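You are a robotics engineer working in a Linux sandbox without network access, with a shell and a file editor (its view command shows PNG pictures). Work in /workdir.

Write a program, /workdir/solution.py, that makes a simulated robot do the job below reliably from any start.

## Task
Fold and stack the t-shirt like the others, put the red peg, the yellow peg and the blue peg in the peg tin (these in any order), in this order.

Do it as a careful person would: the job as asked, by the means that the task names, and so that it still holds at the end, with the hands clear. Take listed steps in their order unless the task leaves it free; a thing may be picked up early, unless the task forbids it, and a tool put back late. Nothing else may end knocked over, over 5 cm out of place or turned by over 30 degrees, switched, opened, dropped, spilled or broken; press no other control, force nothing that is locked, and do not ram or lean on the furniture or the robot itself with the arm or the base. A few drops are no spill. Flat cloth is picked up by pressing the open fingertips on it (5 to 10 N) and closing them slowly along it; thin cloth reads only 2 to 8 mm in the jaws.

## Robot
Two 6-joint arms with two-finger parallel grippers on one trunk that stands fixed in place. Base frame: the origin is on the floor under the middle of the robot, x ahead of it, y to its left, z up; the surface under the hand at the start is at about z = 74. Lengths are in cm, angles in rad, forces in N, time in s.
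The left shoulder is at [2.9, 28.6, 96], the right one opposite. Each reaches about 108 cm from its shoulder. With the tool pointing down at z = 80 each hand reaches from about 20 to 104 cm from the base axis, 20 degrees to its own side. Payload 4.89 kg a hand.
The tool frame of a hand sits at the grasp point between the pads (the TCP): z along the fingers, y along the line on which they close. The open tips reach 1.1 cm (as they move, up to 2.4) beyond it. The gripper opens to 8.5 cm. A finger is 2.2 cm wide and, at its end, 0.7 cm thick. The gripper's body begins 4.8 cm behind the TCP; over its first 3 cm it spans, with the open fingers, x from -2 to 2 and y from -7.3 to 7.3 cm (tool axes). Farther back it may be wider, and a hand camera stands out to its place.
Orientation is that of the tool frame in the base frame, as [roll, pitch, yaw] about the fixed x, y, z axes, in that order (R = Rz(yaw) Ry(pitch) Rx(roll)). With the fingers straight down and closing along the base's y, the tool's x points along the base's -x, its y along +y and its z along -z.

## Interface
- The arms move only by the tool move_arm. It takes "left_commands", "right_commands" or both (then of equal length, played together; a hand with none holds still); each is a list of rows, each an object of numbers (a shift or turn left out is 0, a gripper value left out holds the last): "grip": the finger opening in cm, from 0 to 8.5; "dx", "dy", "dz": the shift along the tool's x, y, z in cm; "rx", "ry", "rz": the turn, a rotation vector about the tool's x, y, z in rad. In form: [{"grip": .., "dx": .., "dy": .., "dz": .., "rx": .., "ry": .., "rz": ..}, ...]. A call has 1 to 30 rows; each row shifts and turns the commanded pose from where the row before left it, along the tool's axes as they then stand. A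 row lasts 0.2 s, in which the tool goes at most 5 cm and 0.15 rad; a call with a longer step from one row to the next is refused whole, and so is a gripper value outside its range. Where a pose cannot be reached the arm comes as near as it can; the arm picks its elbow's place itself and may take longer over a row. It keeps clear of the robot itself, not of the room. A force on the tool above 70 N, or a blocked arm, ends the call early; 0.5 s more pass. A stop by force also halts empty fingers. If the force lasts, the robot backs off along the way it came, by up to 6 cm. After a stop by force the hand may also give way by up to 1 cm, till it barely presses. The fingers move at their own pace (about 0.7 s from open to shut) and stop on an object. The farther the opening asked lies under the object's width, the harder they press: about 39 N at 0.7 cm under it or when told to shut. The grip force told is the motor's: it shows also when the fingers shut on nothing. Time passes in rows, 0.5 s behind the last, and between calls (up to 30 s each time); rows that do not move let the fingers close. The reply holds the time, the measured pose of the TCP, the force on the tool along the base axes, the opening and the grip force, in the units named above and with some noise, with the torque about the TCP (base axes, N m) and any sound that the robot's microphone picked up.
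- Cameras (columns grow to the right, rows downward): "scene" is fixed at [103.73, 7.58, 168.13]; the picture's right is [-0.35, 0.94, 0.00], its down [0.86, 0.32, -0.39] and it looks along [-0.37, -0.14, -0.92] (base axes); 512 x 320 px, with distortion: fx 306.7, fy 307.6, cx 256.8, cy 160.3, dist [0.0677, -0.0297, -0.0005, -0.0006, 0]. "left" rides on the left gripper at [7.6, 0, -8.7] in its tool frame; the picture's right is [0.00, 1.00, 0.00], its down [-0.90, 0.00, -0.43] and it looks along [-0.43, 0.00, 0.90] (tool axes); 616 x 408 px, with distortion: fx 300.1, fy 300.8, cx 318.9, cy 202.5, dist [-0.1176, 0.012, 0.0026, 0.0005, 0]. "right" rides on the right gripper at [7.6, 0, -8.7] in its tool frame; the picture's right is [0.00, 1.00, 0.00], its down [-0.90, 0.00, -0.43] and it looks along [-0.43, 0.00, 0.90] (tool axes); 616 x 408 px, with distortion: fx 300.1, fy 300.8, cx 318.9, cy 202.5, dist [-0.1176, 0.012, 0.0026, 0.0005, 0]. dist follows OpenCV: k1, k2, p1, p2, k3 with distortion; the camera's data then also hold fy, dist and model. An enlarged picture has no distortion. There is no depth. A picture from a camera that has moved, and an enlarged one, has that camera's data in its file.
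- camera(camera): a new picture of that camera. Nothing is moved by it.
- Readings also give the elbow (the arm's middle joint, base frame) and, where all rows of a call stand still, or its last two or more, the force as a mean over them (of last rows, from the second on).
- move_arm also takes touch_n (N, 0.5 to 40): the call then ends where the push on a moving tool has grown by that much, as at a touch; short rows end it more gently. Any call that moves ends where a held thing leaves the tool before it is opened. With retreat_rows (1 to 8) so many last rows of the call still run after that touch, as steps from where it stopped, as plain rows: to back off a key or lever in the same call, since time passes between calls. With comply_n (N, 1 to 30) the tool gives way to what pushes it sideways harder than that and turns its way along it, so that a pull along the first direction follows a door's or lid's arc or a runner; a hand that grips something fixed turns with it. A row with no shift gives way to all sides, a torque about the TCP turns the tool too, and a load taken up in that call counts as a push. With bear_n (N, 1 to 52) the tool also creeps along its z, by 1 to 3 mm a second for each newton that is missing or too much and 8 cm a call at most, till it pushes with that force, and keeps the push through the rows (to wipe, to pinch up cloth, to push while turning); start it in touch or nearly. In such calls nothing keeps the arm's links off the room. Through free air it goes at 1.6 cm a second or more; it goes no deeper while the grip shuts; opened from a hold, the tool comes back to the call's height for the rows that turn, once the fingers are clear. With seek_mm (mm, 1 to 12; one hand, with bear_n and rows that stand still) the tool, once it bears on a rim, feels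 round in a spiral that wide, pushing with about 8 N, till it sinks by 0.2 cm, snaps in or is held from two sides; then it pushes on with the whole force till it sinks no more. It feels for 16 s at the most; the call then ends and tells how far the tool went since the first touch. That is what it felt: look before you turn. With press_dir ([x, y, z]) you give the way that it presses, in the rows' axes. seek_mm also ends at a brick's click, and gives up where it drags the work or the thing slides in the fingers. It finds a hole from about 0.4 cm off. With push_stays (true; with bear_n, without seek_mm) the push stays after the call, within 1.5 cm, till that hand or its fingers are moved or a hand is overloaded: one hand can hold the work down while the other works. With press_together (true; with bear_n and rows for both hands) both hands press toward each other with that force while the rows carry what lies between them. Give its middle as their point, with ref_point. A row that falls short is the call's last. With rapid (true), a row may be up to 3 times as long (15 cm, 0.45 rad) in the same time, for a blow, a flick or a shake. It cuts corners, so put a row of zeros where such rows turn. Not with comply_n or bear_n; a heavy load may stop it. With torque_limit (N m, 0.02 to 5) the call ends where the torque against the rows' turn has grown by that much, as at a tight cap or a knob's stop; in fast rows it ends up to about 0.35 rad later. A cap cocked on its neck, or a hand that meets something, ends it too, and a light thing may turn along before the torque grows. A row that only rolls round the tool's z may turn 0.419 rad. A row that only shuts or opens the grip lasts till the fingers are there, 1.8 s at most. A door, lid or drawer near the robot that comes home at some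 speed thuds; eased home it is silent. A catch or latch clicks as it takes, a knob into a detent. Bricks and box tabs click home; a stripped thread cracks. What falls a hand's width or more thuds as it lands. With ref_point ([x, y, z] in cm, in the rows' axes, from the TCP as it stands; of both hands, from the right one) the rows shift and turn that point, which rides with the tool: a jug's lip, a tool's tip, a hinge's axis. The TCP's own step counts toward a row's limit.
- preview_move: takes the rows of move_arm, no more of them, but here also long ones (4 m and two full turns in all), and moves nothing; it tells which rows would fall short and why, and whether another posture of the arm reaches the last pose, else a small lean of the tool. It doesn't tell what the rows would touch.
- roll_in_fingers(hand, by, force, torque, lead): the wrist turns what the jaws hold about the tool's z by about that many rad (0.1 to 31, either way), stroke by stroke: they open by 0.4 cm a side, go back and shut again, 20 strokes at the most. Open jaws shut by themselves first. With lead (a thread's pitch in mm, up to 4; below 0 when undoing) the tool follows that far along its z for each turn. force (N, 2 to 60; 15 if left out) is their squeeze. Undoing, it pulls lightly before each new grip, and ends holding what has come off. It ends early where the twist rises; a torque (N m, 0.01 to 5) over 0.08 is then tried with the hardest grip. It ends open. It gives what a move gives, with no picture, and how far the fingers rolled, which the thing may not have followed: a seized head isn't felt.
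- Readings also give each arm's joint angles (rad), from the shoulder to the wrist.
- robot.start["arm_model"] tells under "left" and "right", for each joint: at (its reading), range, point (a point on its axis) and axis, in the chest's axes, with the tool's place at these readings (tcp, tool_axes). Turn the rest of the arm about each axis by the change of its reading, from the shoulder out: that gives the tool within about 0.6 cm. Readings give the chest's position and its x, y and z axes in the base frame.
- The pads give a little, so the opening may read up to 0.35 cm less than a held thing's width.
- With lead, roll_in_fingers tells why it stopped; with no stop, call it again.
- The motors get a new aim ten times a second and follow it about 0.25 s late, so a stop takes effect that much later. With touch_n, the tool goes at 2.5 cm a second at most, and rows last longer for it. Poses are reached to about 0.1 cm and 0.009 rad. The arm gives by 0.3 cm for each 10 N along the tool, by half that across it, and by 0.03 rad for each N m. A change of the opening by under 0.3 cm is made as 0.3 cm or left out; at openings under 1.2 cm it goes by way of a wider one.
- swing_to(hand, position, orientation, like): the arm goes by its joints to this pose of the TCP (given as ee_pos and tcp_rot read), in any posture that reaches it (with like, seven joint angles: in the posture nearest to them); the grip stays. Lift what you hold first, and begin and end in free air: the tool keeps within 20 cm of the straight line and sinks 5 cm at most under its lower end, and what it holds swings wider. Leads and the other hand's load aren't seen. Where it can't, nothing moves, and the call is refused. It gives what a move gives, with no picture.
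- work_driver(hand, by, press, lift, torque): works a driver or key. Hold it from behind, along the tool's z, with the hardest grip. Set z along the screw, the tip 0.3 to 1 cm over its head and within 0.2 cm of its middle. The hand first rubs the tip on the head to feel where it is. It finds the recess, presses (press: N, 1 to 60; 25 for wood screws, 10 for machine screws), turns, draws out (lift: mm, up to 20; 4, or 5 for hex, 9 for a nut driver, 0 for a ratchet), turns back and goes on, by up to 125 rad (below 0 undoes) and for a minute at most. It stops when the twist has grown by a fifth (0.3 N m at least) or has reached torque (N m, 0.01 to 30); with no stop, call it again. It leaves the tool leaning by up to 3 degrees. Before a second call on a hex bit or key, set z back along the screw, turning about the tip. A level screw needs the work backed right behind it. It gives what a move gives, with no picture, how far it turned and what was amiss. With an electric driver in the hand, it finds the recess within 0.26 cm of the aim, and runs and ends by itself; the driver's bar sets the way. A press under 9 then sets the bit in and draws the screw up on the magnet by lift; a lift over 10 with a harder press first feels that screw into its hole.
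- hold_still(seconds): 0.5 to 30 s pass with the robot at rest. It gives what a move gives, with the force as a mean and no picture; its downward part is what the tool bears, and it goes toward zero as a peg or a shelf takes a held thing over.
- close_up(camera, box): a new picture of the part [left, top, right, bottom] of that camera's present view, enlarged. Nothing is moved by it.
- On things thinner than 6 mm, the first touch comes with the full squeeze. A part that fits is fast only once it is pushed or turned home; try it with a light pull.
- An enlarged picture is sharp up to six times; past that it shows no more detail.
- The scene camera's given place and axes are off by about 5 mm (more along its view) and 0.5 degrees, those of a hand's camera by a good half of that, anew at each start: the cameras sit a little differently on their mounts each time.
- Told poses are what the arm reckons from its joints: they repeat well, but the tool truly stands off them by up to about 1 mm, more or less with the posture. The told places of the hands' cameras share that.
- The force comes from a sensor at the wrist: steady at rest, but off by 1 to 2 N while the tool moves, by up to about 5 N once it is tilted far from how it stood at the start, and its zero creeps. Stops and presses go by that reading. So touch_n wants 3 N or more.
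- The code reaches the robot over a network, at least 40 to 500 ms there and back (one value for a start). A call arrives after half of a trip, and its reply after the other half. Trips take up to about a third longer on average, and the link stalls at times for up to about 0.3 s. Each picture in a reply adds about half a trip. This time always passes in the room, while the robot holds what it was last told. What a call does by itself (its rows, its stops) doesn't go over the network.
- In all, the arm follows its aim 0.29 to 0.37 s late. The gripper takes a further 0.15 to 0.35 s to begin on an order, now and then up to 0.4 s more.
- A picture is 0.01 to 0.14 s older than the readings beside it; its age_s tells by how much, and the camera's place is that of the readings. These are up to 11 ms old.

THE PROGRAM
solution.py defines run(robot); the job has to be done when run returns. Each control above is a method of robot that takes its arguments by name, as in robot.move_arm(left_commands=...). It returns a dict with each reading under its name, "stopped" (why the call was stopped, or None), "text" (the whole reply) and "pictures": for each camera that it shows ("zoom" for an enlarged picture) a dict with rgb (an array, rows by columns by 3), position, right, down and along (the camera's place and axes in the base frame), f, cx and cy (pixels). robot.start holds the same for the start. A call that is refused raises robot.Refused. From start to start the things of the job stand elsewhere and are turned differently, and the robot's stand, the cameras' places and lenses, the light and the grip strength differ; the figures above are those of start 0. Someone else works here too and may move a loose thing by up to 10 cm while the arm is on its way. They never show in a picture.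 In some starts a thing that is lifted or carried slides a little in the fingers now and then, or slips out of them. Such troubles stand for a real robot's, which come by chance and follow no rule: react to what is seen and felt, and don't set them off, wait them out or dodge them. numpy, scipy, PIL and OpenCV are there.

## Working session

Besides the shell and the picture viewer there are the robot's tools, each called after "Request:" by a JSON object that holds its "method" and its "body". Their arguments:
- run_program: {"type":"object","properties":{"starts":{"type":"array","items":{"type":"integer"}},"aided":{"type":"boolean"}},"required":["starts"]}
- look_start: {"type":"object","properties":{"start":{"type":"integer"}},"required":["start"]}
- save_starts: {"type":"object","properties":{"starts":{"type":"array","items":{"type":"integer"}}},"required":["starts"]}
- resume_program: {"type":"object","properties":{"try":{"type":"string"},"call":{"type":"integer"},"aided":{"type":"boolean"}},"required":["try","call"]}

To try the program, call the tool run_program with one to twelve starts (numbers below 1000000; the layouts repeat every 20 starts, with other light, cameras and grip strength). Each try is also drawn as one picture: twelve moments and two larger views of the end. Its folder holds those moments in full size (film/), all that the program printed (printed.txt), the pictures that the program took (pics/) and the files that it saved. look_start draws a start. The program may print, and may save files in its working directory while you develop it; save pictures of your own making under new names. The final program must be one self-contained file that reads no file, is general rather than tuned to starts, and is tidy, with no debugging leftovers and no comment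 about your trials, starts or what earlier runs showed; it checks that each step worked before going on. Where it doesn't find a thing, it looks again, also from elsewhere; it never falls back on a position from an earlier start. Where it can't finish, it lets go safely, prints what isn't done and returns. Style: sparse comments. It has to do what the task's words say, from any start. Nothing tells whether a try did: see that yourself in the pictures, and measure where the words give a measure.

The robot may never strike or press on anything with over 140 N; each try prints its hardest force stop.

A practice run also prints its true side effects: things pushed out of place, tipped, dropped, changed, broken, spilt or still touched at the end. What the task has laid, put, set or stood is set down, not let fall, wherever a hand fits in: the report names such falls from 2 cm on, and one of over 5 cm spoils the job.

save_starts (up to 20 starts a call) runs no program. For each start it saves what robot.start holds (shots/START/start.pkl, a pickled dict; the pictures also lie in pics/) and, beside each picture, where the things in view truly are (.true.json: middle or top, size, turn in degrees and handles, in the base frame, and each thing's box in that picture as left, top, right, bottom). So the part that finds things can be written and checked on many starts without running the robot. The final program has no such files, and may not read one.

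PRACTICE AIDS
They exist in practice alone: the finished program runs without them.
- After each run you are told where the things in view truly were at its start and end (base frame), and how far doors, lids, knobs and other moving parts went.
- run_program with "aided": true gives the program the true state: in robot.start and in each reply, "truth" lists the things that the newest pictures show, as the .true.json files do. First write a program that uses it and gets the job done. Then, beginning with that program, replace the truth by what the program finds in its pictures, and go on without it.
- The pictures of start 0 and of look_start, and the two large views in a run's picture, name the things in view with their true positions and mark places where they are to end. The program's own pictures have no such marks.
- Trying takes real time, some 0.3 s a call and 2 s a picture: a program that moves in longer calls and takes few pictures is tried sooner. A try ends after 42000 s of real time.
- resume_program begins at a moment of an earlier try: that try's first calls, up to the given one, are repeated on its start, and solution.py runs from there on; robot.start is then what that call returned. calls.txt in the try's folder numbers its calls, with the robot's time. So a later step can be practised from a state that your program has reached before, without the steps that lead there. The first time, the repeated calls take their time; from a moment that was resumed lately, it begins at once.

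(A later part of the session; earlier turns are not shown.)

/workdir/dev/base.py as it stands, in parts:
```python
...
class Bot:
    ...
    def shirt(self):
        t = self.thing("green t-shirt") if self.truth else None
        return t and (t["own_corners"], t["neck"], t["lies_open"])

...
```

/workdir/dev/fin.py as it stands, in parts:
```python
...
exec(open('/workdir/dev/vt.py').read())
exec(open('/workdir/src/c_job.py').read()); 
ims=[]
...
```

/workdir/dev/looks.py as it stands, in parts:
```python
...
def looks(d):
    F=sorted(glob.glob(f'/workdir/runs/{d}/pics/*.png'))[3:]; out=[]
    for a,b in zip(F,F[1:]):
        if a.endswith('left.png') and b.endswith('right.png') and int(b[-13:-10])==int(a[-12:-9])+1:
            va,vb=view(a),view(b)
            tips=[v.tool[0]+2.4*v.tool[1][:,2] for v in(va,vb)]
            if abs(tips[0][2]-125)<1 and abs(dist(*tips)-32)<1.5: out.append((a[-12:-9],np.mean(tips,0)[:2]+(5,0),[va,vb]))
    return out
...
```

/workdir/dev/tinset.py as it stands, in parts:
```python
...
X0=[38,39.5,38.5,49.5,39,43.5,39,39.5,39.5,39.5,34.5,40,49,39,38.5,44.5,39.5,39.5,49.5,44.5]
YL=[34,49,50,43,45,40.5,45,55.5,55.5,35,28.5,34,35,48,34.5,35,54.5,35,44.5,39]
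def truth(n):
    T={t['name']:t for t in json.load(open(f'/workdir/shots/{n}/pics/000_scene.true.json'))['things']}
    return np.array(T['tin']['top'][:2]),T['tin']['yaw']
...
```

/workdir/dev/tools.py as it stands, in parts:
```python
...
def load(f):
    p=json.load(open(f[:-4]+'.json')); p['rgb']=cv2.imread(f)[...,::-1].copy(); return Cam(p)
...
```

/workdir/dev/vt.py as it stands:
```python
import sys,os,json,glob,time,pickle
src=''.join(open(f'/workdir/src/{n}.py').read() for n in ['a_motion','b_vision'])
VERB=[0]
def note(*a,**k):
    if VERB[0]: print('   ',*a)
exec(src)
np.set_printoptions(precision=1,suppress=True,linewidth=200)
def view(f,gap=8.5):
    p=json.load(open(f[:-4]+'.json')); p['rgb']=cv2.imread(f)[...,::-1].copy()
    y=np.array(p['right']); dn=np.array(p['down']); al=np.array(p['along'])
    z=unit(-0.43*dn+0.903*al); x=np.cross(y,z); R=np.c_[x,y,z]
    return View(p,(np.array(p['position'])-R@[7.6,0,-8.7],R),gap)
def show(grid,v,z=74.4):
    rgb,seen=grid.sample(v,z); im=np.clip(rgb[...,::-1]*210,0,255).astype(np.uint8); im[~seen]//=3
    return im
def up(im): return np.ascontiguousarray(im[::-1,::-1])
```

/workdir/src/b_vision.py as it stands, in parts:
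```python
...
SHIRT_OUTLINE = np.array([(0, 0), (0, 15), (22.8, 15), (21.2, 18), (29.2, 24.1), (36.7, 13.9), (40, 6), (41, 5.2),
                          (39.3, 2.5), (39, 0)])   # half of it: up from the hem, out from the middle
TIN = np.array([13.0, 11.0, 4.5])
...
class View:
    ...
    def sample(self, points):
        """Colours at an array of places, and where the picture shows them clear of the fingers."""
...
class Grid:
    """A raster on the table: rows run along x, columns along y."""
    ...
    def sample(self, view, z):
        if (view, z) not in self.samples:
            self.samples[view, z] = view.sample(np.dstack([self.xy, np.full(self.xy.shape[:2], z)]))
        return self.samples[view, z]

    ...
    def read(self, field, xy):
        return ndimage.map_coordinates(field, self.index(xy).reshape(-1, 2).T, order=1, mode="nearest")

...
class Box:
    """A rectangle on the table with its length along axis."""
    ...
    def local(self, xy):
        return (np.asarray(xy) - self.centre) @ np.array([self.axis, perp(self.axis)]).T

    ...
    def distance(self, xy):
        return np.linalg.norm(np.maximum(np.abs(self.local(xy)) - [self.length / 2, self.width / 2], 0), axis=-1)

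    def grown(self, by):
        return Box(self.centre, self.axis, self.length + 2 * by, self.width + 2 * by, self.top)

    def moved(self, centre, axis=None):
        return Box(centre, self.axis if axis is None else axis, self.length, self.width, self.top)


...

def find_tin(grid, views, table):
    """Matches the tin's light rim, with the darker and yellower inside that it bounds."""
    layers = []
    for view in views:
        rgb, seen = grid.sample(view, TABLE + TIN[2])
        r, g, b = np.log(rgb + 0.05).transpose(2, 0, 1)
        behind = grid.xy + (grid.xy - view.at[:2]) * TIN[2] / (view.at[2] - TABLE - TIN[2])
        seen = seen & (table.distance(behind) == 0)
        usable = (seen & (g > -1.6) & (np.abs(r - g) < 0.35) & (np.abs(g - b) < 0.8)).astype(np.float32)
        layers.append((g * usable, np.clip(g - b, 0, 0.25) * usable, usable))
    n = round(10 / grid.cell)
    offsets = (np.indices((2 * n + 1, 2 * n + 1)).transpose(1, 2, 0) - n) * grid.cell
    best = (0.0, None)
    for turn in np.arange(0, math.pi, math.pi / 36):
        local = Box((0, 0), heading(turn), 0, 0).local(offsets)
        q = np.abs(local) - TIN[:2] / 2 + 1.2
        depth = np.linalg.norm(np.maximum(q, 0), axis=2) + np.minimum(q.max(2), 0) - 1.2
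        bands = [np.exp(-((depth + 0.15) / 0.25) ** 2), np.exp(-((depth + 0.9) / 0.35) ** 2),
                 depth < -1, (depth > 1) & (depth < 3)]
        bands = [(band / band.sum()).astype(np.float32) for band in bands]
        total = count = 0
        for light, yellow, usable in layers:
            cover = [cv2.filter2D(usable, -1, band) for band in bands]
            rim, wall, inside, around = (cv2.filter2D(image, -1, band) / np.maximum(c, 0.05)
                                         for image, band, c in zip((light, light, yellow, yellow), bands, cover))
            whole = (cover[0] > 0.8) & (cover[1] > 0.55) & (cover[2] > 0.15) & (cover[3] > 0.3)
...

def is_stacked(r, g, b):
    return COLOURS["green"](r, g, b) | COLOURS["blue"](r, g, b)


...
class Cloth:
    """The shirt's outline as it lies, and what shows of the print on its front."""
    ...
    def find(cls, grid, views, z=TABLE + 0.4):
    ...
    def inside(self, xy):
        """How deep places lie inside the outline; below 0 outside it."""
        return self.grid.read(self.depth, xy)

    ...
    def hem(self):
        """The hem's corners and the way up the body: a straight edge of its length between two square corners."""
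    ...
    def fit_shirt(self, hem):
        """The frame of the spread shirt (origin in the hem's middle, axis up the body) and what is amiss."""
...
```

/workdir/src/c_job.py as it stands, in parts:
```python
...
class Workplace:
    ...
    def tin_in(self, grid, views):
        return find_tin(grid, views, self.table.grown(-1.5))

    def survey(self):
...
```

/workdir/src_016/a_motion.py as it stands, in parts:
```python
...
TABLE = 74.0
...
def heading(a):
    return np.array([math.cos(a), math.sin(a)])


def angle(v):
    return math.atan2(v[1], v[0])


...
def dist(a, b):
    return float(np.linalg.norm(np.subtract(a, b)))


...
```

View /workdir/v/a.png

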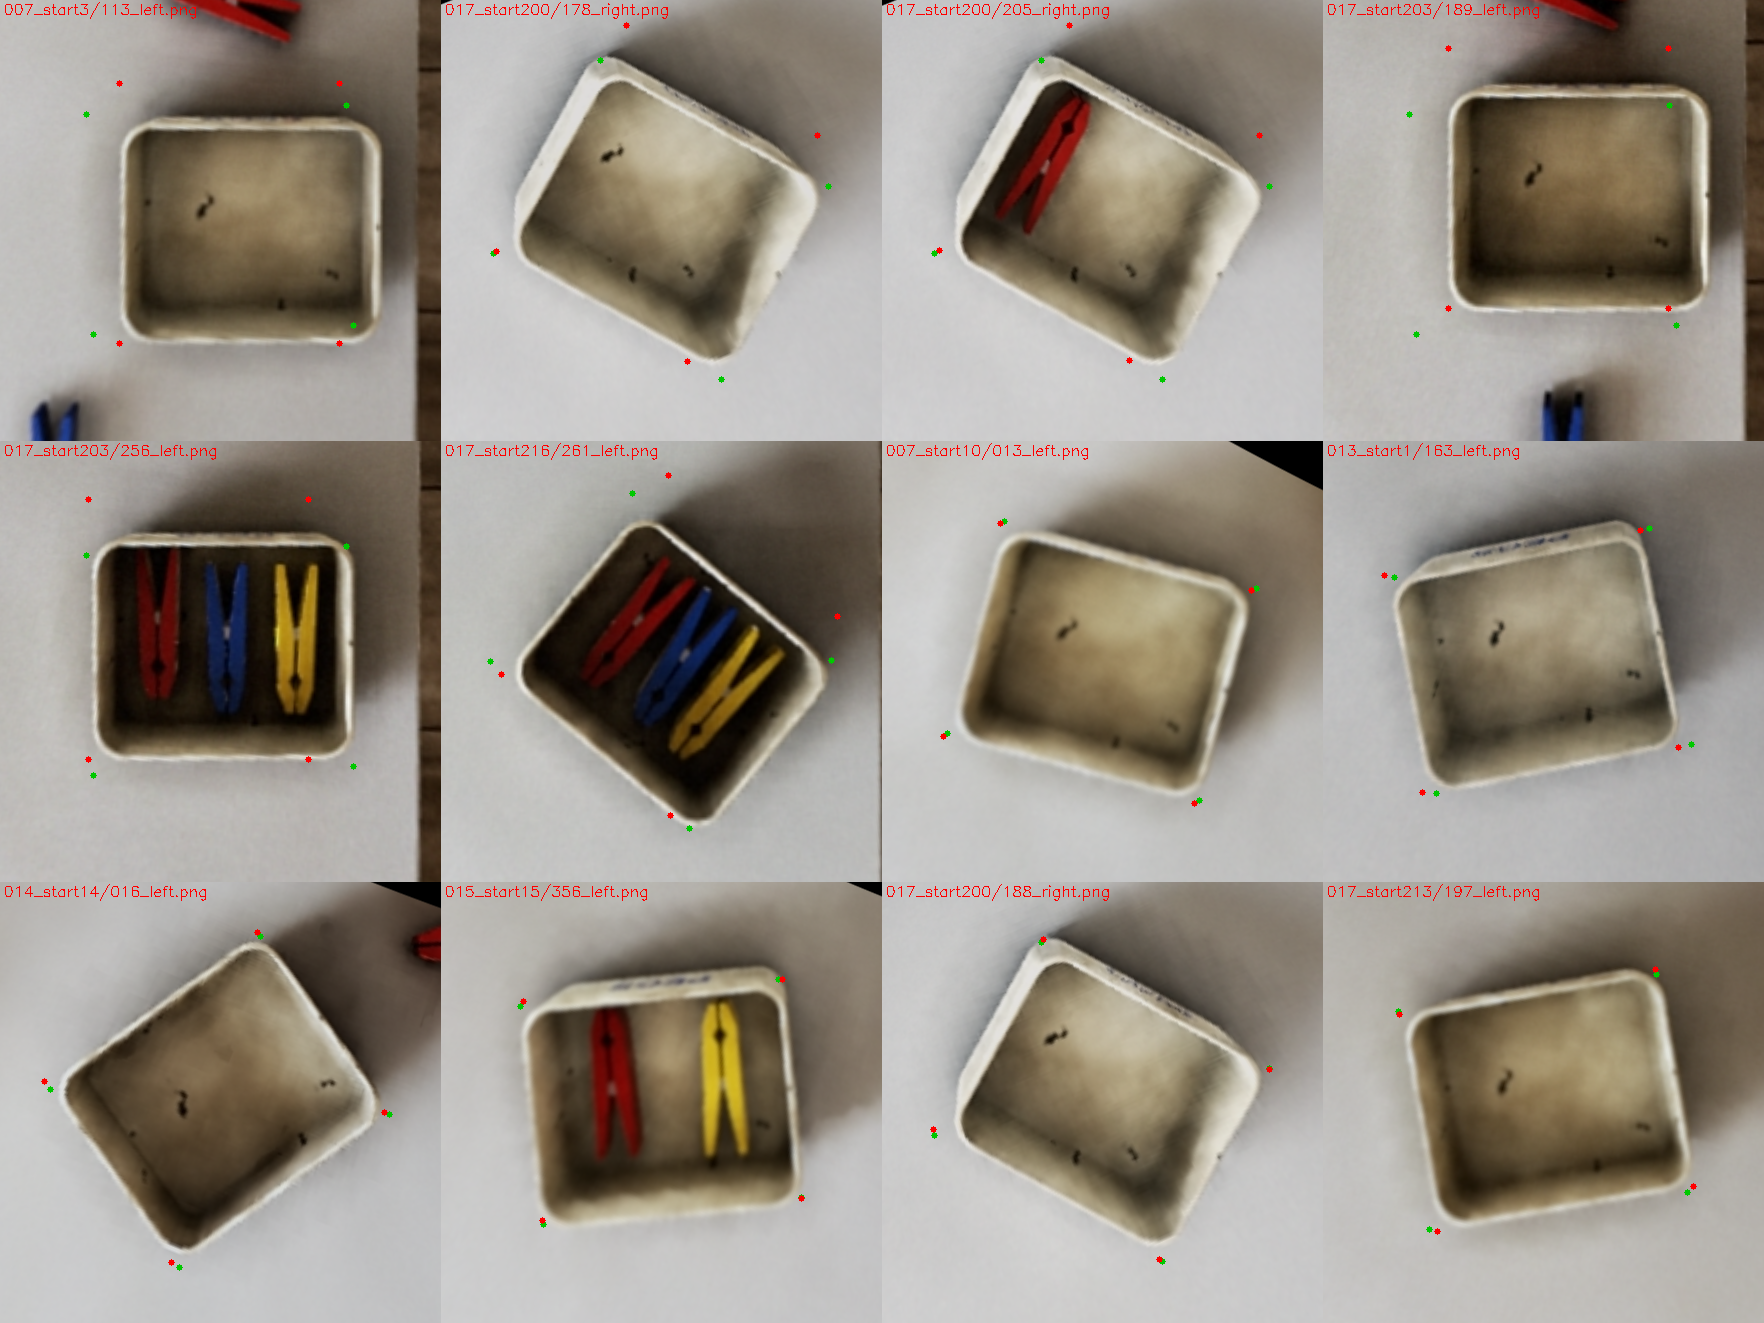

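```bash
cd /workdir; cat > dev/tin3.py <<'E'
exec(open('/workdir/dev/tinset.py').read().split("if __name__")[0])
def find_tin2(grid, views, table):
    layers = []
    for view in views:
        rgb, seen = grid.sample(view, TABLE + TIN[2])
        light = np.log(rgb.min(2) + 0.1)
        ridge = np.tanh((cv2.GaussianBlur(light, None, 0.12 / grid.cell) - cv2.GaussianBlur(light, None, 0.5 / grid.cell)) / SC)
        layers.append((np.where(seen & (rgb.min(2)>0.25), ridge, np.minimum(ridge,0)*seen).astype(np.float32), seen.astype(np.float32)))
    n = round(10 / grid.cell)
    offsets = (np.indices((2 * n + 1, 2 * n + 1)).transpose(1, 2, 0) - n) * grid.cell
    res=[]; on=table.grown(-4).distance(grid.xy)==0
    for turn in np.arange(0, math.pi, math.pi / 60):
        q = np.abs(Box((0, 0), heading(turn), 0, 0).local(offsets)) - TIN[:2] / 2 + RAD
        depth = np.linalg.norm(np.maximum(q, 0), axis=2) + np.minimum(q.max(2), 0) - RAD
        band = np.exp(-((depth + OFF) / WID) ** 2); band=(band/band.sum()).astype(np.float32)
        total=count=0
        for ridge,seen in layers:
            whole=cv2.filter2D(seen,-1,band)>0.8 if len(layers)>1 else 1
            total=total+whole*cv2.filter2D(ridge,-1,band); count=count+whole
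        score=on*total/np.maximum(count,1)
        cell = np.unravel_index(np.argmax(score), score.shape); res.append((score[cell],turn,grid.xy[cell],score))
    return res
SC,RAD,OFF,WID=map(float,sys.argv[1:5])
def near(r):
    f,n,at,c,e,d=r; t,yaw=truth(n); table=Box((X0[n]+40,YL[n]-60),(1,0),80,120); g=Grid(at,19.2,.2)
    res=find_tin2(g,[view(f)],table); err=lambda a:(math.degrees(a)-yaw+90)%180-90
    good=max((x for x in res if abs(err(x[1]))<15),key=lambda x:x[0]); bad=max(x[0] for x in res if abs(err(x[1]))>25)
    far=np.linalg.norm(g.xy-good[2],axis=2)>9; other=max(x[3][far].max() for x in res)
    return good[0],bad,other,err(good[1]),dist(good[2],t),f[14:]
def surv(d):
    n=int(d.split('start')[1])%20; t,yaw=truth(n); table=Box((X0[n]+40,YL[n]-60),(1,0),80,120); g=Grid(table.centre,np.array([40,60]),.25)
    F=sorted(glob.glob(d+'/pics/*.png'))[3:7]; res=find_tin2(g,[view(f) for f in F],table); err=lambda a:(math.degrees(a)-yaw+90)%180-90
    good=max((x for x in res if abs(err(x[1]))<15),key=lambda x:x[0]); bad=max(x[0] for x in res if abs(err(x[1]))>25)
    far=np.linalg.norm(g.xy-t,axis=2)>9; other=max(x[3][far].max() for x in res)
    return good[0],bad,other,err(good[1]),dist(good[2],t),d[14:]
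if __name__=='__main__':
    cv2.setNumThreads(1); R=pickle.load(open('/workdir/v/tinset.pkl','rb')); R=[r for r in R if r[5]<17]; step=int(sys.argv[5])
    R=[r for i,r in enumerate(R) if i%step==0 or abs(r[4])>9]
    for fn,items in((near,R),(surv,sorted(glob.glob('/workdir/runs/01[4567]_start*'))[::max(step//2,1)])):
        O=Pool(2).map(fn,items); A=np.array([o[:5] for o in O]); np.set_printoptions(precision=2)
        print(len(O),'good',np.percentile(A[:,0],[0,5,50]),'margin',np.percentile(A[:,0]-A[:,1],[0,5,50]),'other',np.percentile(A[:,2],[50,95,100]),'turn',np.percentile(abs(A[:,3]),[50,95,100]),'d',np.percentile(A[:,4],[25,50,100]))
        for o in sorted(O,key=lambda o:o[0]-max(o[1],o[2]))[:3]: print('  ',np.array(o[:5]),o[5])
E
for a in "0.05 1.4 0.2 0.2" "0.03 1.4 0.2 0.2" "0.05 1.4 0.2 0.12"; do echo $a; python3 dev/tin3.py $a 10; done
```

```text
0.05 1.4 0.2 0.2
56 good [0.59 0.62 0.85] margin [0.06 0.12 0.4 ] other [0.4  0.55 0.67] turn [1. 3. 9.] d [ 0.38  0.59 14.43]
   [0.59 0.54 0.48 3.   5.62] 017_start219/pics/189_left.png
   [ 0.71  0.65  0.65 -2.    1.19] 014_start7/pics/201_left.png
   [0.63 0.51 0.42 0.   0.36] 016_start15/pics/355_left.png
7 good [0.52 0.54 0.72] margin [0.   0.03 0.2 ] other [0.51 0.52 0.52] turn [1.  1.7 2. ] d [0.32 0.52 0.92]
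   [0.52 0.51 0.51 1.   0.52] 015_start17
   [0.6  0.51 0.51 0.   0.21] 014_start10
   [ 0.69  0.51  0.51 -2.    0.8 ] 014_start7
0.03 1.4 0.2 0.2
56 good [0.6  0.64 0.85] margin [-0.01  0.11  0.36] other [0.43 0.63 0.71] turn [1. 3. 9.] d [ 0.38  0.56 14.43]
   [0.6  0.61 0.52 3.   5.62] 017_start219/pics/189_left.png
   [ 0.71  0.69  0.69 -2.    1.19] 014_start7/pics/201_left.png
   [0.64 0.55 0.48 0.   0.36] 016_start15/pics/355_left.png
7 good [0.56 0.59 0.76] margin [0.03 0.06 0.22] other [0.53 0.53 0.53] turn [1.  1.7 2. ] d [0.32 0.52 0.92]
   [0.56 0.53 0.53 1.   0.52] 015_start17
   [0.64 0.52 0.52 0.   0.21] 014_start10
   [ 0.73  0.53  0.53 -2.    0.8 ] 014_start7
0.05 1.4 0.2 0.12
56 good [0.67 0.71 0.92] margin [0.09 0.15 0.44] other [0.41 0.56 0.71] turn [1. 3. 9.] d [ 0.34  0.63 14.43]
   [0.67 0.58 0.5  3.   5.62] 017_start219/pics/189_left.png
   [0.68 0.54 0.36 0.   0.14] 015_start15/pics/326_left.png
   [0.67 0.53 0.46 0.   0.1 ] 016_start15/pics/355_left.png
7 good [0.55 0.58 0.77] margin [0.03 0.06 0.25] other [0.52 0.52 0.53] turn [1.  1.7 2. ] d [0.32 0.52 0.92]
   [0.55 0.52 0.52 1.   0.52] 015_start17
   [0.64 0.51 0.51 0.   0.21] 014_start10
   [ 0.75  0.51  0.51 -2.    0.8 ] 014_start7
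```

```bash
cd /workdir; cp -r src src_017; python3 - <<'E'
def sub(f,a,b):
    s=open(f).read(); assert s.count(a)==1,(f,a,s.count(a)); open(f,'w').write(s.replace(a,b))
B,C,D='src/b_vision.py','src/c_job.py','src/d_cloth.py'
sub(B,'''def find_tin(grid, views, table):''','''def beyond_rim(cell, turn):
    """For a square of cells around a tin's middle, how far each lies outside its rounded rim."""
    n = round(10 / cell)
    offsets = (np.indices((2 * n + 1, 2 * n + 1)).transpose(1, 2, 0) - n) * cell
    q = np.abs(Box((0, 0), heading(turn), 0, 0).local(offsets)) - TIN[:2] / 2 + 1.4
    return np.linalg.norm(np.maximum(q, 0), axis=2) + np.minimum(q.max(2), 0) - 1.4


def find_tin(grid, views, table):''')
sub(B,'''    n = round(10 / grid.cell)
    offsets = (np.indices((2 * n + 1, 2 * n + 1)).transpose(1, 2, 0) - n) * grid.cell
''','')
sub(B,'''        local = Box((0, 0), heading(turn), 0, 0).local(offsets)
        q = np.abs(local) - TIN[:2] / 2 + 1.2
        depth = np.linalg.norm(np.maximum(q, 0), axis=2) + np.minimum(q.max(2), 0) - 1.2
''','''        depth = beyond_rim(grid.cell, turn)
''')
sub(B,'''def is_stacked(r, g, b):''','''def fit_rim(view, tin):
    """Settles a tin's place, and which is its long side, by the thin light line of its rim."""
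    grid = Grid(tin.centre, 14, 0.125)
    light = np.log(grid.sample(view, tin.top)[0].min(2) + 0.1)
    fine, coarse = (cv2.GaussianBlur(light, None, sigma / grid.cell) for sigma in (0.12, 0.5))
    ridge, nearby = np.tanh((fine - coarse) / 0.06), np.linalg.norm(grid.xy - tin.centre, axis=2) < 4
    best = (0.4, None)
    for turn in angle(tin.axis) + np.radians(np.r_[-10:11:2, 80:101:2]):
        band = np.exp(-((beyond_rim(grid.cell, turn) + 0.2) / 0.13) ** 2)
        score = nearby * cv2.filter2D(ridge, -1, (band / band.sum()).astype(np.float32))
        cell = np.unravel_index(np.argmax(score), score.shape)
        if score[cell] > best[0]:
            best = (score[cell], tin.moved(grid.xy[cell], heading(turn)))
    note("rim score", best[0])
    return best[1]


def is_stacked(r, g, b):''')
sub(C,'''        return find_tin(grid, views, self.table.grown(-1.5))
''','''        tin = find_tin(grid, views, self.table.grown(-1.5))
        return fit_rim(views[0], tin) if tin and len(views) == 1 else tin
''')
E
cat > dev/tin4.py <<'E'
exec(open('/workdir/dev/tinset.py').read().split("if __name__")[0])
LAST={}
def note(*a,**k): LAST[a[0]]=a[1]
def near(r):
    f,n,at,c,e,d=r; t,yaw=truth(n); v=view(f); c0=Box(c,heading(math.radians(yaw+e)),13,11,78.5); tin=fit_rim(v,c0)
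    if tin is None: return 0,99,99,d,e,f[14:]
    return LAST['rim score'],(math.degrees(angle(tin.axis))-yaw+90)%180-90,dist(tin.centre,t),d,e,f[14:]
def surv(d):
    n=int(d.split('start')[1])%20; t,yaw=truth(n); table=Box((X0[n]+40,YL[n]-60),(1,0),80,120); g=Grid(table.centre,np.array([40,60]),.25)
    F=sorted(glob.glob(d+'/pics/*.png'))[3:7]; tin=find_tin(g,[view(f) for f in F],table.grown(-1.5))
    return LAST['tin score'],(math.degrees(angle(tin.axis))-yaw+90)%180-90,dist(tin.centre,t),d[14:]
if __name__=='__main__':
    cv2.setNumThreads(1); np.set_printoptions(precision=2); R=pickle.load(open('/workdir/v/tinset.pkl','rb'))
    O=Pool(2).map(near,R); G=[o for o in O if o[3]<17]; A=np.array([o[:5] for o in G])
    print(len(G),'score',np.percentile(A[:,0],[0,2,50]),'turn',np.percentile(abs(A[:,1]),[50,95,100]),'d',np.percentile(A[:,2],[10,25,50,75]),'before',np.percentile(A[:,3],[10,25,50,75]))
    for o in O:
        if abs(o[1])>6 or abs(o[4])>20 or o[0]<.6: print(np.array(o[:5]),o[5])
    S=Pool(2).map(surv,sorted(glob.glob('/workdir/runs/01[67]_start*')))
    for o in S: print(np.array(o[:3]),o[3])
E
time python3 dev/tin4.py
```

```text
460 score [0.58 0.63 0.94] turn [1. 3. 8.] d [0.22 0.35 0.57 1.16] before [0.23 0.37 0.63 1.18]
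[ 0.   99.   99.   18.82 35.  ] 007_start10/pics/056_left.png
[ 0.   99.   99.   24.45 83.  ] 007_start12/pics/031_left.png
[ 0.94 -2.    1.52  0.58 88.  ] 007_start3/pics/113_left.png
[  0.    99.    99.    20.11 -32.  ] 007_start5/pics/084_left.png
[  0.    99.    99.    21.43 -53.  ] 007_start6/pics/045_left.png
[ 0.   99.   99.   27.76 23.  ] 013_start3/pics/045_left.png
[ 0.   99.   99.   24.94 -8.  ] 013_start6/pics/065_left.png
[  0.96  -8.     9.98   9.97 -10.  ] 013_start9/pics/046_left.png
[ 0.   99.   99.   18.78 35.  ] 014_start10/pics/043_left.png
[ 0.   99.   99.   24.54 83.  ] 014_start12/pics/031_left.png
[  0.    99.    99.    20.11 -42.  ] 014_start5/pics/078_left.png
[ 0.59  4.   13.78 13.64  4.  ] 015_start15/pics/028_left.png
[ 0.5  18.   23.71 25.48 24.  ] 015_start15/pics/030_left.png
[ 0.6   1.    0.48  0.12 -1.  ] 015_start15/pics/356_left.png
[ 0.58  1.    8.75  9.04 -1.  ] 016_start15/pics/028_left.png
[ 0.5  18.   23.61 25.54 24.  ] 016_start15/pics/030_left.png
[ 0.58  1.    8.7   9.17 -1.  ] 016_start15/pics/328_left.png
[  0.    99.    99.    21.88 -48.  ] 016_start6/pics/030_left.png
[ 0.88 -1.    0.12  1.35 89.  ] 017_start200/pics/178_right.png
[ 0.88  1.    0.07  1.34 89.  ] 017_start200/pics/179_right.png
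[ 0.92  1.    0.11  1.37 89.  ] 017_start200/pics/205_right.png
[ 0.92  1.    0.11  1.36 89.  ] 017_start200/pics/206_right.png
[ 0.94 -2.    1.92  2.23 88.  ] 017_start203/pics/189_left.png
[ 0.94 -2.    0.56  1.88 88.  ] 017_start203/pics/256_left.png
[ 0.93 -2.    0.54  1.99 88.  ] 017_start203/pics/257_left.png
[  0.    99.    99.    20.09 -42.  ] 017_start205/pics/059_left.png
[ 0.  99.  99.  23.6 83. ] 017_start212/pics/031_left.png
[  0.    99.    99.    23.75 -45.  ] 017_start216/pics/234_left.png
[  0.98   0.     0.67   0.88 -90.  ] 017_start216/pics/261_left.png
[  0.98   0.     0.67   0.87 -90.  ] 017_start216/pics/262_left.png
[ 0.43 -1.    0.18] 016_start1
[ 0.38 -3.    1.06] 016_start13
[ 0.37 -1.    0.21] 016_start15
[0.54 0.   0.11] 016_start16
[0.49 1.   0.79] 016_start2
[ 0.52 -2.    0.55] 016_start3
[ 0.4  -3.    0.22] 016_start6
[0.45 0.   0.55] 016_start8
[0.64 0.   0.92] 016_start9
[ 0.62 -1.    0.49] 017_start200
[ 0.67 -2.    1.09] 017_start203
[ 0.55 -2.    0.61] 017_start205
[0.46 2.   0.59] 017_start207
[0.53 0.   0.78] 017_start209
[ 0.43 -1.    0.72] 017_start211
[ 0.34 -2.    0.11] 017_start212
[0.4  2.   0.15] 017_start213
[0.82 0.   0.32] 017_start216
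[0.51 2.   0.43] 017_start217
[0.64 0.   0.35] 017_start218
[ 0.63 -1.    0.5 ] 017_start219
real	3m12.181s
user	5m46.499s
sys	0m2.927s
```

```bash
cd /workdir; cat > dev/flatset.py <<'E'
exec(open('/workdir/dev/looks.py').read().split("if __name__")[0])
from multiprocessing import Pool
def one(d):
    out=[]
    for n,at,V in looks(d):
        c=Cloth.find(Grid(at,np.array([42,50]),.25),V)
        if c and len(c.points)/16>980 and c.hem(): c.grid.samples={}; out.append((d,n,at,c))
    return out
if __name__=='__main__':
    cv2.setNumThreads(1)
    D=[d.split('/')[-1] for d in sorted(glob.glob('/workdir/runs/01[34567]_start*'))]
    R=sum(Pool(2).map(one,D),[]); pickle.dump(R,open('/workdir/v/flatset.pkl','wb')); print(len(R))
E
time python3 dev/flatset.py
```

```text
118
real	0m36.315s
user	0m57.648s
sys	0m4.583s
```

```bash
cd /workdir; sed -i 's/    best = (0.4, None)/    best = (0.4, tin)/' src/b_vision.py; cat > dev/shear.py <<'E'
exec(open('/workdir/dev/looks.py').read().split("if __name__")[0])
R=pickle.load(open('/workdir/v/flatset.pkl','rb'))
def fit2(self, hem):
    a, b, up = hem
    half = np.concatenate([np.linspace(p, q, max(round(dist(p, q)), 1), endpoint=False) for p, q in zip(SHIRT_OUTLINE, SHIRT_OUTLINE[1:])])
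    body = half[(half[:, 0] < 18) | (half[:, 1] < 12)]
    along, across = np.vstack([body, body * [1, -1]]).T
    def frame(v): return Box(v[:2], heading(v[2] / 20), 0, 0)
    def misfit(v): return self.inside(frame(v).at(along + across * v[3] / 15, across))
    start = np.r_[(a + b) / 2, 20 * angle(up),0]
    v = optimize.least_squares(misfit, start, loss="soft_l1", f_scale=0.5).x
    return frame(v), float(np.percentile(np.abs(misfit(v)), 92)), v[3]
def collar(c,shirt):
    half = np.concatenate([np.linspace(p, q, max(round(2*dist(p, q)), 1), endpoint=False) for p, q in zip(SHIRT_OUTLINE, SHIRT_OUTLINE[1:])])
    top=half[(half[:,0]>30)&(half[:,1]<9)]; u,v=np.vstack([top,top*[1,-1]]).T
    best=(9,0)
    for dv in np.arange(-5,5.01,.2):
        r=c.inside(shirt.at(u,v+dv)); r=r-np.polyval(np.polyfit(v,r,1),v); best=min(best,(np.abs(r).mean(),dv))
    return best
ims=[]
for d,n,at,c in R:
    if len(c.points)/16<1150: continue
    h=c.hem(); s1,m1,sl=c.fit_shirt(h); s2,m2,k=fit2(c,h)
    print(d[:3],d[9:].ljust(3),n,'area %d%s sleeve %2.0f'%(len(c.points)/16,'*' if c.print_area>3 else ' ',sl),'| rigid %.2f collar %+.1f (%.2f)'%(m1,*collar(c,s1)[::-1]),'| shear %+.1f misfit %.2f collar %+.1f (%.2f)'%(k,m2,*collar(c,s2)[::-1]),'axis %.0f'%math.degrees(angle(s2.axis)))
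E
python3 dev/shear.py
```

```text
013 1   104 area 1378  sleeve 64 | rigid 1.09 collar +1.6 (0.17) | shear +0.2 misfit 1.05 collar +1.2 (0.17) axis 178
013 2   119 area 1214* sleeve 36 | rigid 1.57 collar -1.0 (0.15) | shear -1.0 misfit 1.13 collar +0.2 (0.15) axis -4
013 3   121 area 1357  sleeve 51 | rigid 1.75 collar +1.6 (0.15) | shear +0.4 misfit 1.47 collar +1.6 (0.15) axis 180
013 3   130 area 1319  sleeve 36 | rigid 1.50 collar +1.4 (0.14) | shear +0.2 misfit 1.36 collar +1.2 (0.14) axis -179
013 6   146 area 1293* sleeve 63 | rigid 1.03 collar +0.0 (0.16) | shear -0.6 misfit 0.96 collar +0.8 (0.15) axis -3
013 8   117 area 1352  sleeve 36 | rigid 1.90 collar +1.6 (0.27) | shear -0.4 misfit 2.14 collar +2.0 (0.27) axis 179
013 8   128 area 1253  sleeve 15 | rigid 1.54 collar -0.4 (0.22) | shear -0.2 misfit 1.57 collar -0.2 (0.22) axis -175
014 10  128 area 1360  sleeve 45 | rigid 1.13 collar +0.8 (0.16) | shear +0.7 misfit 0.95 collar +0.0 (0.16) axis -180
014 12  128 area 1331  sleeve 39 | rigid 0.77 collar -0.6 (0.20) | shear -0.1 misfit 0.75 collar -0.4 (0.20) axis 179
014 14  131 area 1293  sleeve 38 | rigid 0.89 collar +0.2 (0.23) | shear +0.6 misfit 0.84 collar -0.4 (0.23) axis -178
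014 4   132 area 1344  sleeve 37 | rigid 1.28 collar +2.0 (0.16) | shear +0.8 misfit 1.01 collar +1.0 (0.16) axis 178
014 5   149 area 1277  sleeve 33 | rigid 0.93 collar +0.8 (0.18) | shear +1.2 misfit 0.73 collar +0.0 (0.18) axis -178
014 7   118 area 1357  sleeve 42 | rigid 1.06 collar +0.0 (0.23) | shear +0.3 misfit 1.03 collar -0.2 (0.23) axis 180
015 0   137 area 1375* sleeve 50 | rigid 1.26 collar +1.2 (0.39) | shear +0.8 misfit 1.34 collar +0.2 (0.40) axis 179
015 0   158 area 1249  sleeve 35 | rigid 1.13 collar -1.2 (0.22) | shear -0.1 misfit 1.10 collar -1.2 (0.22) axis -179
015 0   271 area 1362  sleeve 45 | rigid 0.98 collar +0.0 (0.19) | shear -0.4 misfit 0.94 collar +0.2 (0.19) axis -180
015 11  131 area 1360  sleeve 50 | rigid 1.19 collar -0.4 (0.25) | shear -0.1 misfit 1.09 collar -0.2 (0.25) axis 179
015 11  313 area 1344* sleeve 36 | rigid 1.26 collar +0.4 (0.51) | shear -0.1 misfit 1.25 collar +0.4 (0.51) axis -180
015 11  333 area 1318  sleeve 47 | rigid 0.75 collar -1.2 (0.15) | shear -0.6 misfit 0.77 collar -0.4 (0.15) axis -178
015 13  120 area 1202  sleeve 22 | rigid 0.83 collar +0.0 (0.20) | shear +0.6 misfit 0.62 collar -0.6 (0.20) axis -179
015 13  131 area 1160  sleeve 26 | rigid 1.94 collar +0.4 (0.21) | shear +1.6 misfit 2.04 collar -1.4 (0.21) axis -177
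015 15  138 area 1364  sleeve 41 | rigid 1.02 collar +0.6 (0.18) | shear +0.4 misfit 1.02 collar +0.0 (0.18) axis -178
015 15  256 area 1306  sleeve 54 | rigid 0.90 collar +0.0 (0.20) | shear -0.5 misfit 0.87 collar +0.6 (0.20) axis 177
015 17  140 area 1295  sleeve 19 | rigid 1.02 collar +2.6 (0.19) | shear +1.3 misfit 0.75 collar +0.6 (0.20) axis 179
015 17  151 area 1261  sleeve 30 | rigid 0.66 collar +0.4 (0.14) | shear +0.5 misfit 0.70 collar -0.2 (0.14) axis -173
015 19  165 area 1314* sleeve 31 | rigid 1.87 collar +0.0 (0.54) | shear -0.6 misfit 1.53 collar +0.4 (0.55) axis 179
015 19  185 area 1243  sleeve 33 | rigid 0.60 collar -0.8 (0.17) | shear +0.1 misfit 0.57 collar -1.0 (0.17) axis -178
015 19  308 area 1297  sleeve 27 | rigid 0.71 collar +0.8 (0.16) | shear +0.8 misfit 0.62 collar +0.2 (0.16) axis 179
016 1   113 area 1400  sleeve 77 | rigid 1.11 collar +0.8 (0.24) | shear +0.4 misfit 0.98 collar +0.0 (0.23) axis -178
016 1   230 area 1360  sleeve 50 | rigid 1.18 collar +1.4 (0.24) | shear +1.0 misfit 1.06 collar +0.4 (0.24) axis -179
016 13  121 area 1307  sleeve 33 | rigid 0.64 collar +0.4 (0.22) | shear +0.3 misfit 0.64 collar +0.0 (0.22) axis -177
016 13  258 area 1266* sleeve 32 | rigid 0.55 collar -0.8 (0.38) | shear -0.3 misfit 0.53 collar -0.8 (0.38) axis 178
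016 15  128 area 1411  sleeve 60 | rigid 1.77 collar +3.4 (0.16) | shear +1.4 misfit 1.34 collar +0.2 (0.17) axis -179
016 15  248 area 1401* sleeve 72 | rigid 1.38 collar +0.4 (0.49) | shear +0.6 misfit 1.34 collar +0.4 (0.49) axis -178
016 15  277 area 1341  sleeve 39 | rigid 1.31 collar -0.4 (0.18) | shear -0.4 misfit 1.15 collar -0.2 (0.18) axis -179
016 16  132 area 1320  sleeve 13 | rigid 1.41 collar +3.0 (0.25) | shear +1.4 misfit 1.47 collar +0.4 (0.27) axis -180
016 16  143 area 1276  sleeve 33 | rigid 0.63 collar +0.2 (0.22) | shear +0.2 misfit 0.64 collar +0.0 (0.22) axis -174
016 16  278 area 1348  sleeve 33 | rigid 1.59 collar -0.2 (0.21) | shear +0.8 misfit 1.88 collar -1.2 (0.22) axis -178
016 2   142 area 1311* sleeve 40 | rigid 1.07 collar +0.2 (0.40) | shear +0.1 misfit 1.06 collar +0.2 (0.40) axis 178
016 2   173 area 1260  sleeve 35 | rigid 0.58 collar +0.6 (0.14) | shear +0.4 misfit 0.56 collar +0.4 (0.14) axis -179
016 3   155 area 1315* sleeve 49 | rigid 0.92 collar +0.0 (0.31) | shear -0.1 misfit 0.94 collar +0.0 (0.31) axis 175
016 3   215 area 1276  sleeve 30 | rigid 1.10 collar -0.6 (0.18) | shear -1.0 misfit 0.94 collar +0.6 (0.17) axis 175
016 3   254 area 1384* sleeve 52 | rigid 1.58 collar -0.4 (0.37) | shear -0.1 misfit 1.65 collar +0.0 (0.37) axis 180
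016 3   282 area 1337  sleeve 54 | rigid 1.08 collar +0.4 (0.11) | shear +0.4 misfit 1.02 collar +0.2 (0.11) axis 179
016 6   105 area 1372  sleeve 75 | rigid 0.63 collar -0.2 (0.16) | shear +0.1 misfit 0.67 collar -0.2 (0.16) axis 180
016 8   116 area 1336  sleeve 42 | rigid 0.72 collar +0.4 (0.18) | shear +0.4 misfit 0.66 collar +0.2 (0.18) axis -180
016 9   208 area 1285  sleeve 37 | rigid 0.81 collar -1.8 (0.21) | shear -0.8 misfit 0.57 collar -0.8 (0.21) axis 179
017 200 119 area 1322  sleeve 25 | rigid 0.88 collar +0.0 (0.17) | shear +0.1 misfit 0.88 collar -0.4 (0.17) axis -179
017 203 118 area 1282  sleeve 38 | rigid 1.36 collar +1.4 (0.14) | shear +1.6 misfit 1.00 collar -0.4 (0.16) axis -178
017 205 132 area 1360  sleeve 40 | rigid 0.91 collar +0.0 (0.22) | shear +0.3 misfit 0.93 collar -0.4 (0.21) axis -178
017 207 119 area 1335  sleeve 52 | rigid 0.96 collar +0.8 (0.15) | shear +0.6 misfit 0.88 collar +0.2 (0.15) axis 179
017 209 146 area 1292  sleeve 30 | rigid 0.70 collar -0.4 (0.12) | shear +0.1 misfit 0.72 collar -0.4 (0.12) axis -178
017 211 128 area 1328  sleeve 49 | rigid 1.17 collar +1.8 (0.18) | shear +1.4 misfit 0.81 collar +0.4 (0.19) axis -178
017 212 130 area 1301  sleeve 54 | rigid 0.84 collar +1.8 (0.09) | shear +1.3 misfit 0.71 collar +0.2 (0.09) axis -178
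017 213 119 area 1337  sleeve 40 | rigid 0.76 collar +0.0 (0.13) | shear +0.1 misfit 0.75 collar +0.0 (0.13) axis -179
017 216 143 area 1364  sleeve 32 | rigid 1.66 collar +3.0 (0.23) | shear +1.2 misfit 1.19 collar +1.0 (0.23) axis 180
017 217 128 area 1350  sleeve 58 | rigid 1.20 collar +2.6 (0.12) | shear +1.4 misfit 0.82 collar +0.2 (0.13) axis -177
017 218 119 area 1415  sleeve 74 | rigid 1.15 collar +0.4 (0.19) | shear +0.4 misfit 1.04 collar +0.0 (0.20) axis 180
017 219 132 area 1304  sleeve 53 | rigid 1.29 collar +2.6 (0.19) | shear +1.5 misfit 1.00 collar +0.2 (0.18) axis -178
```

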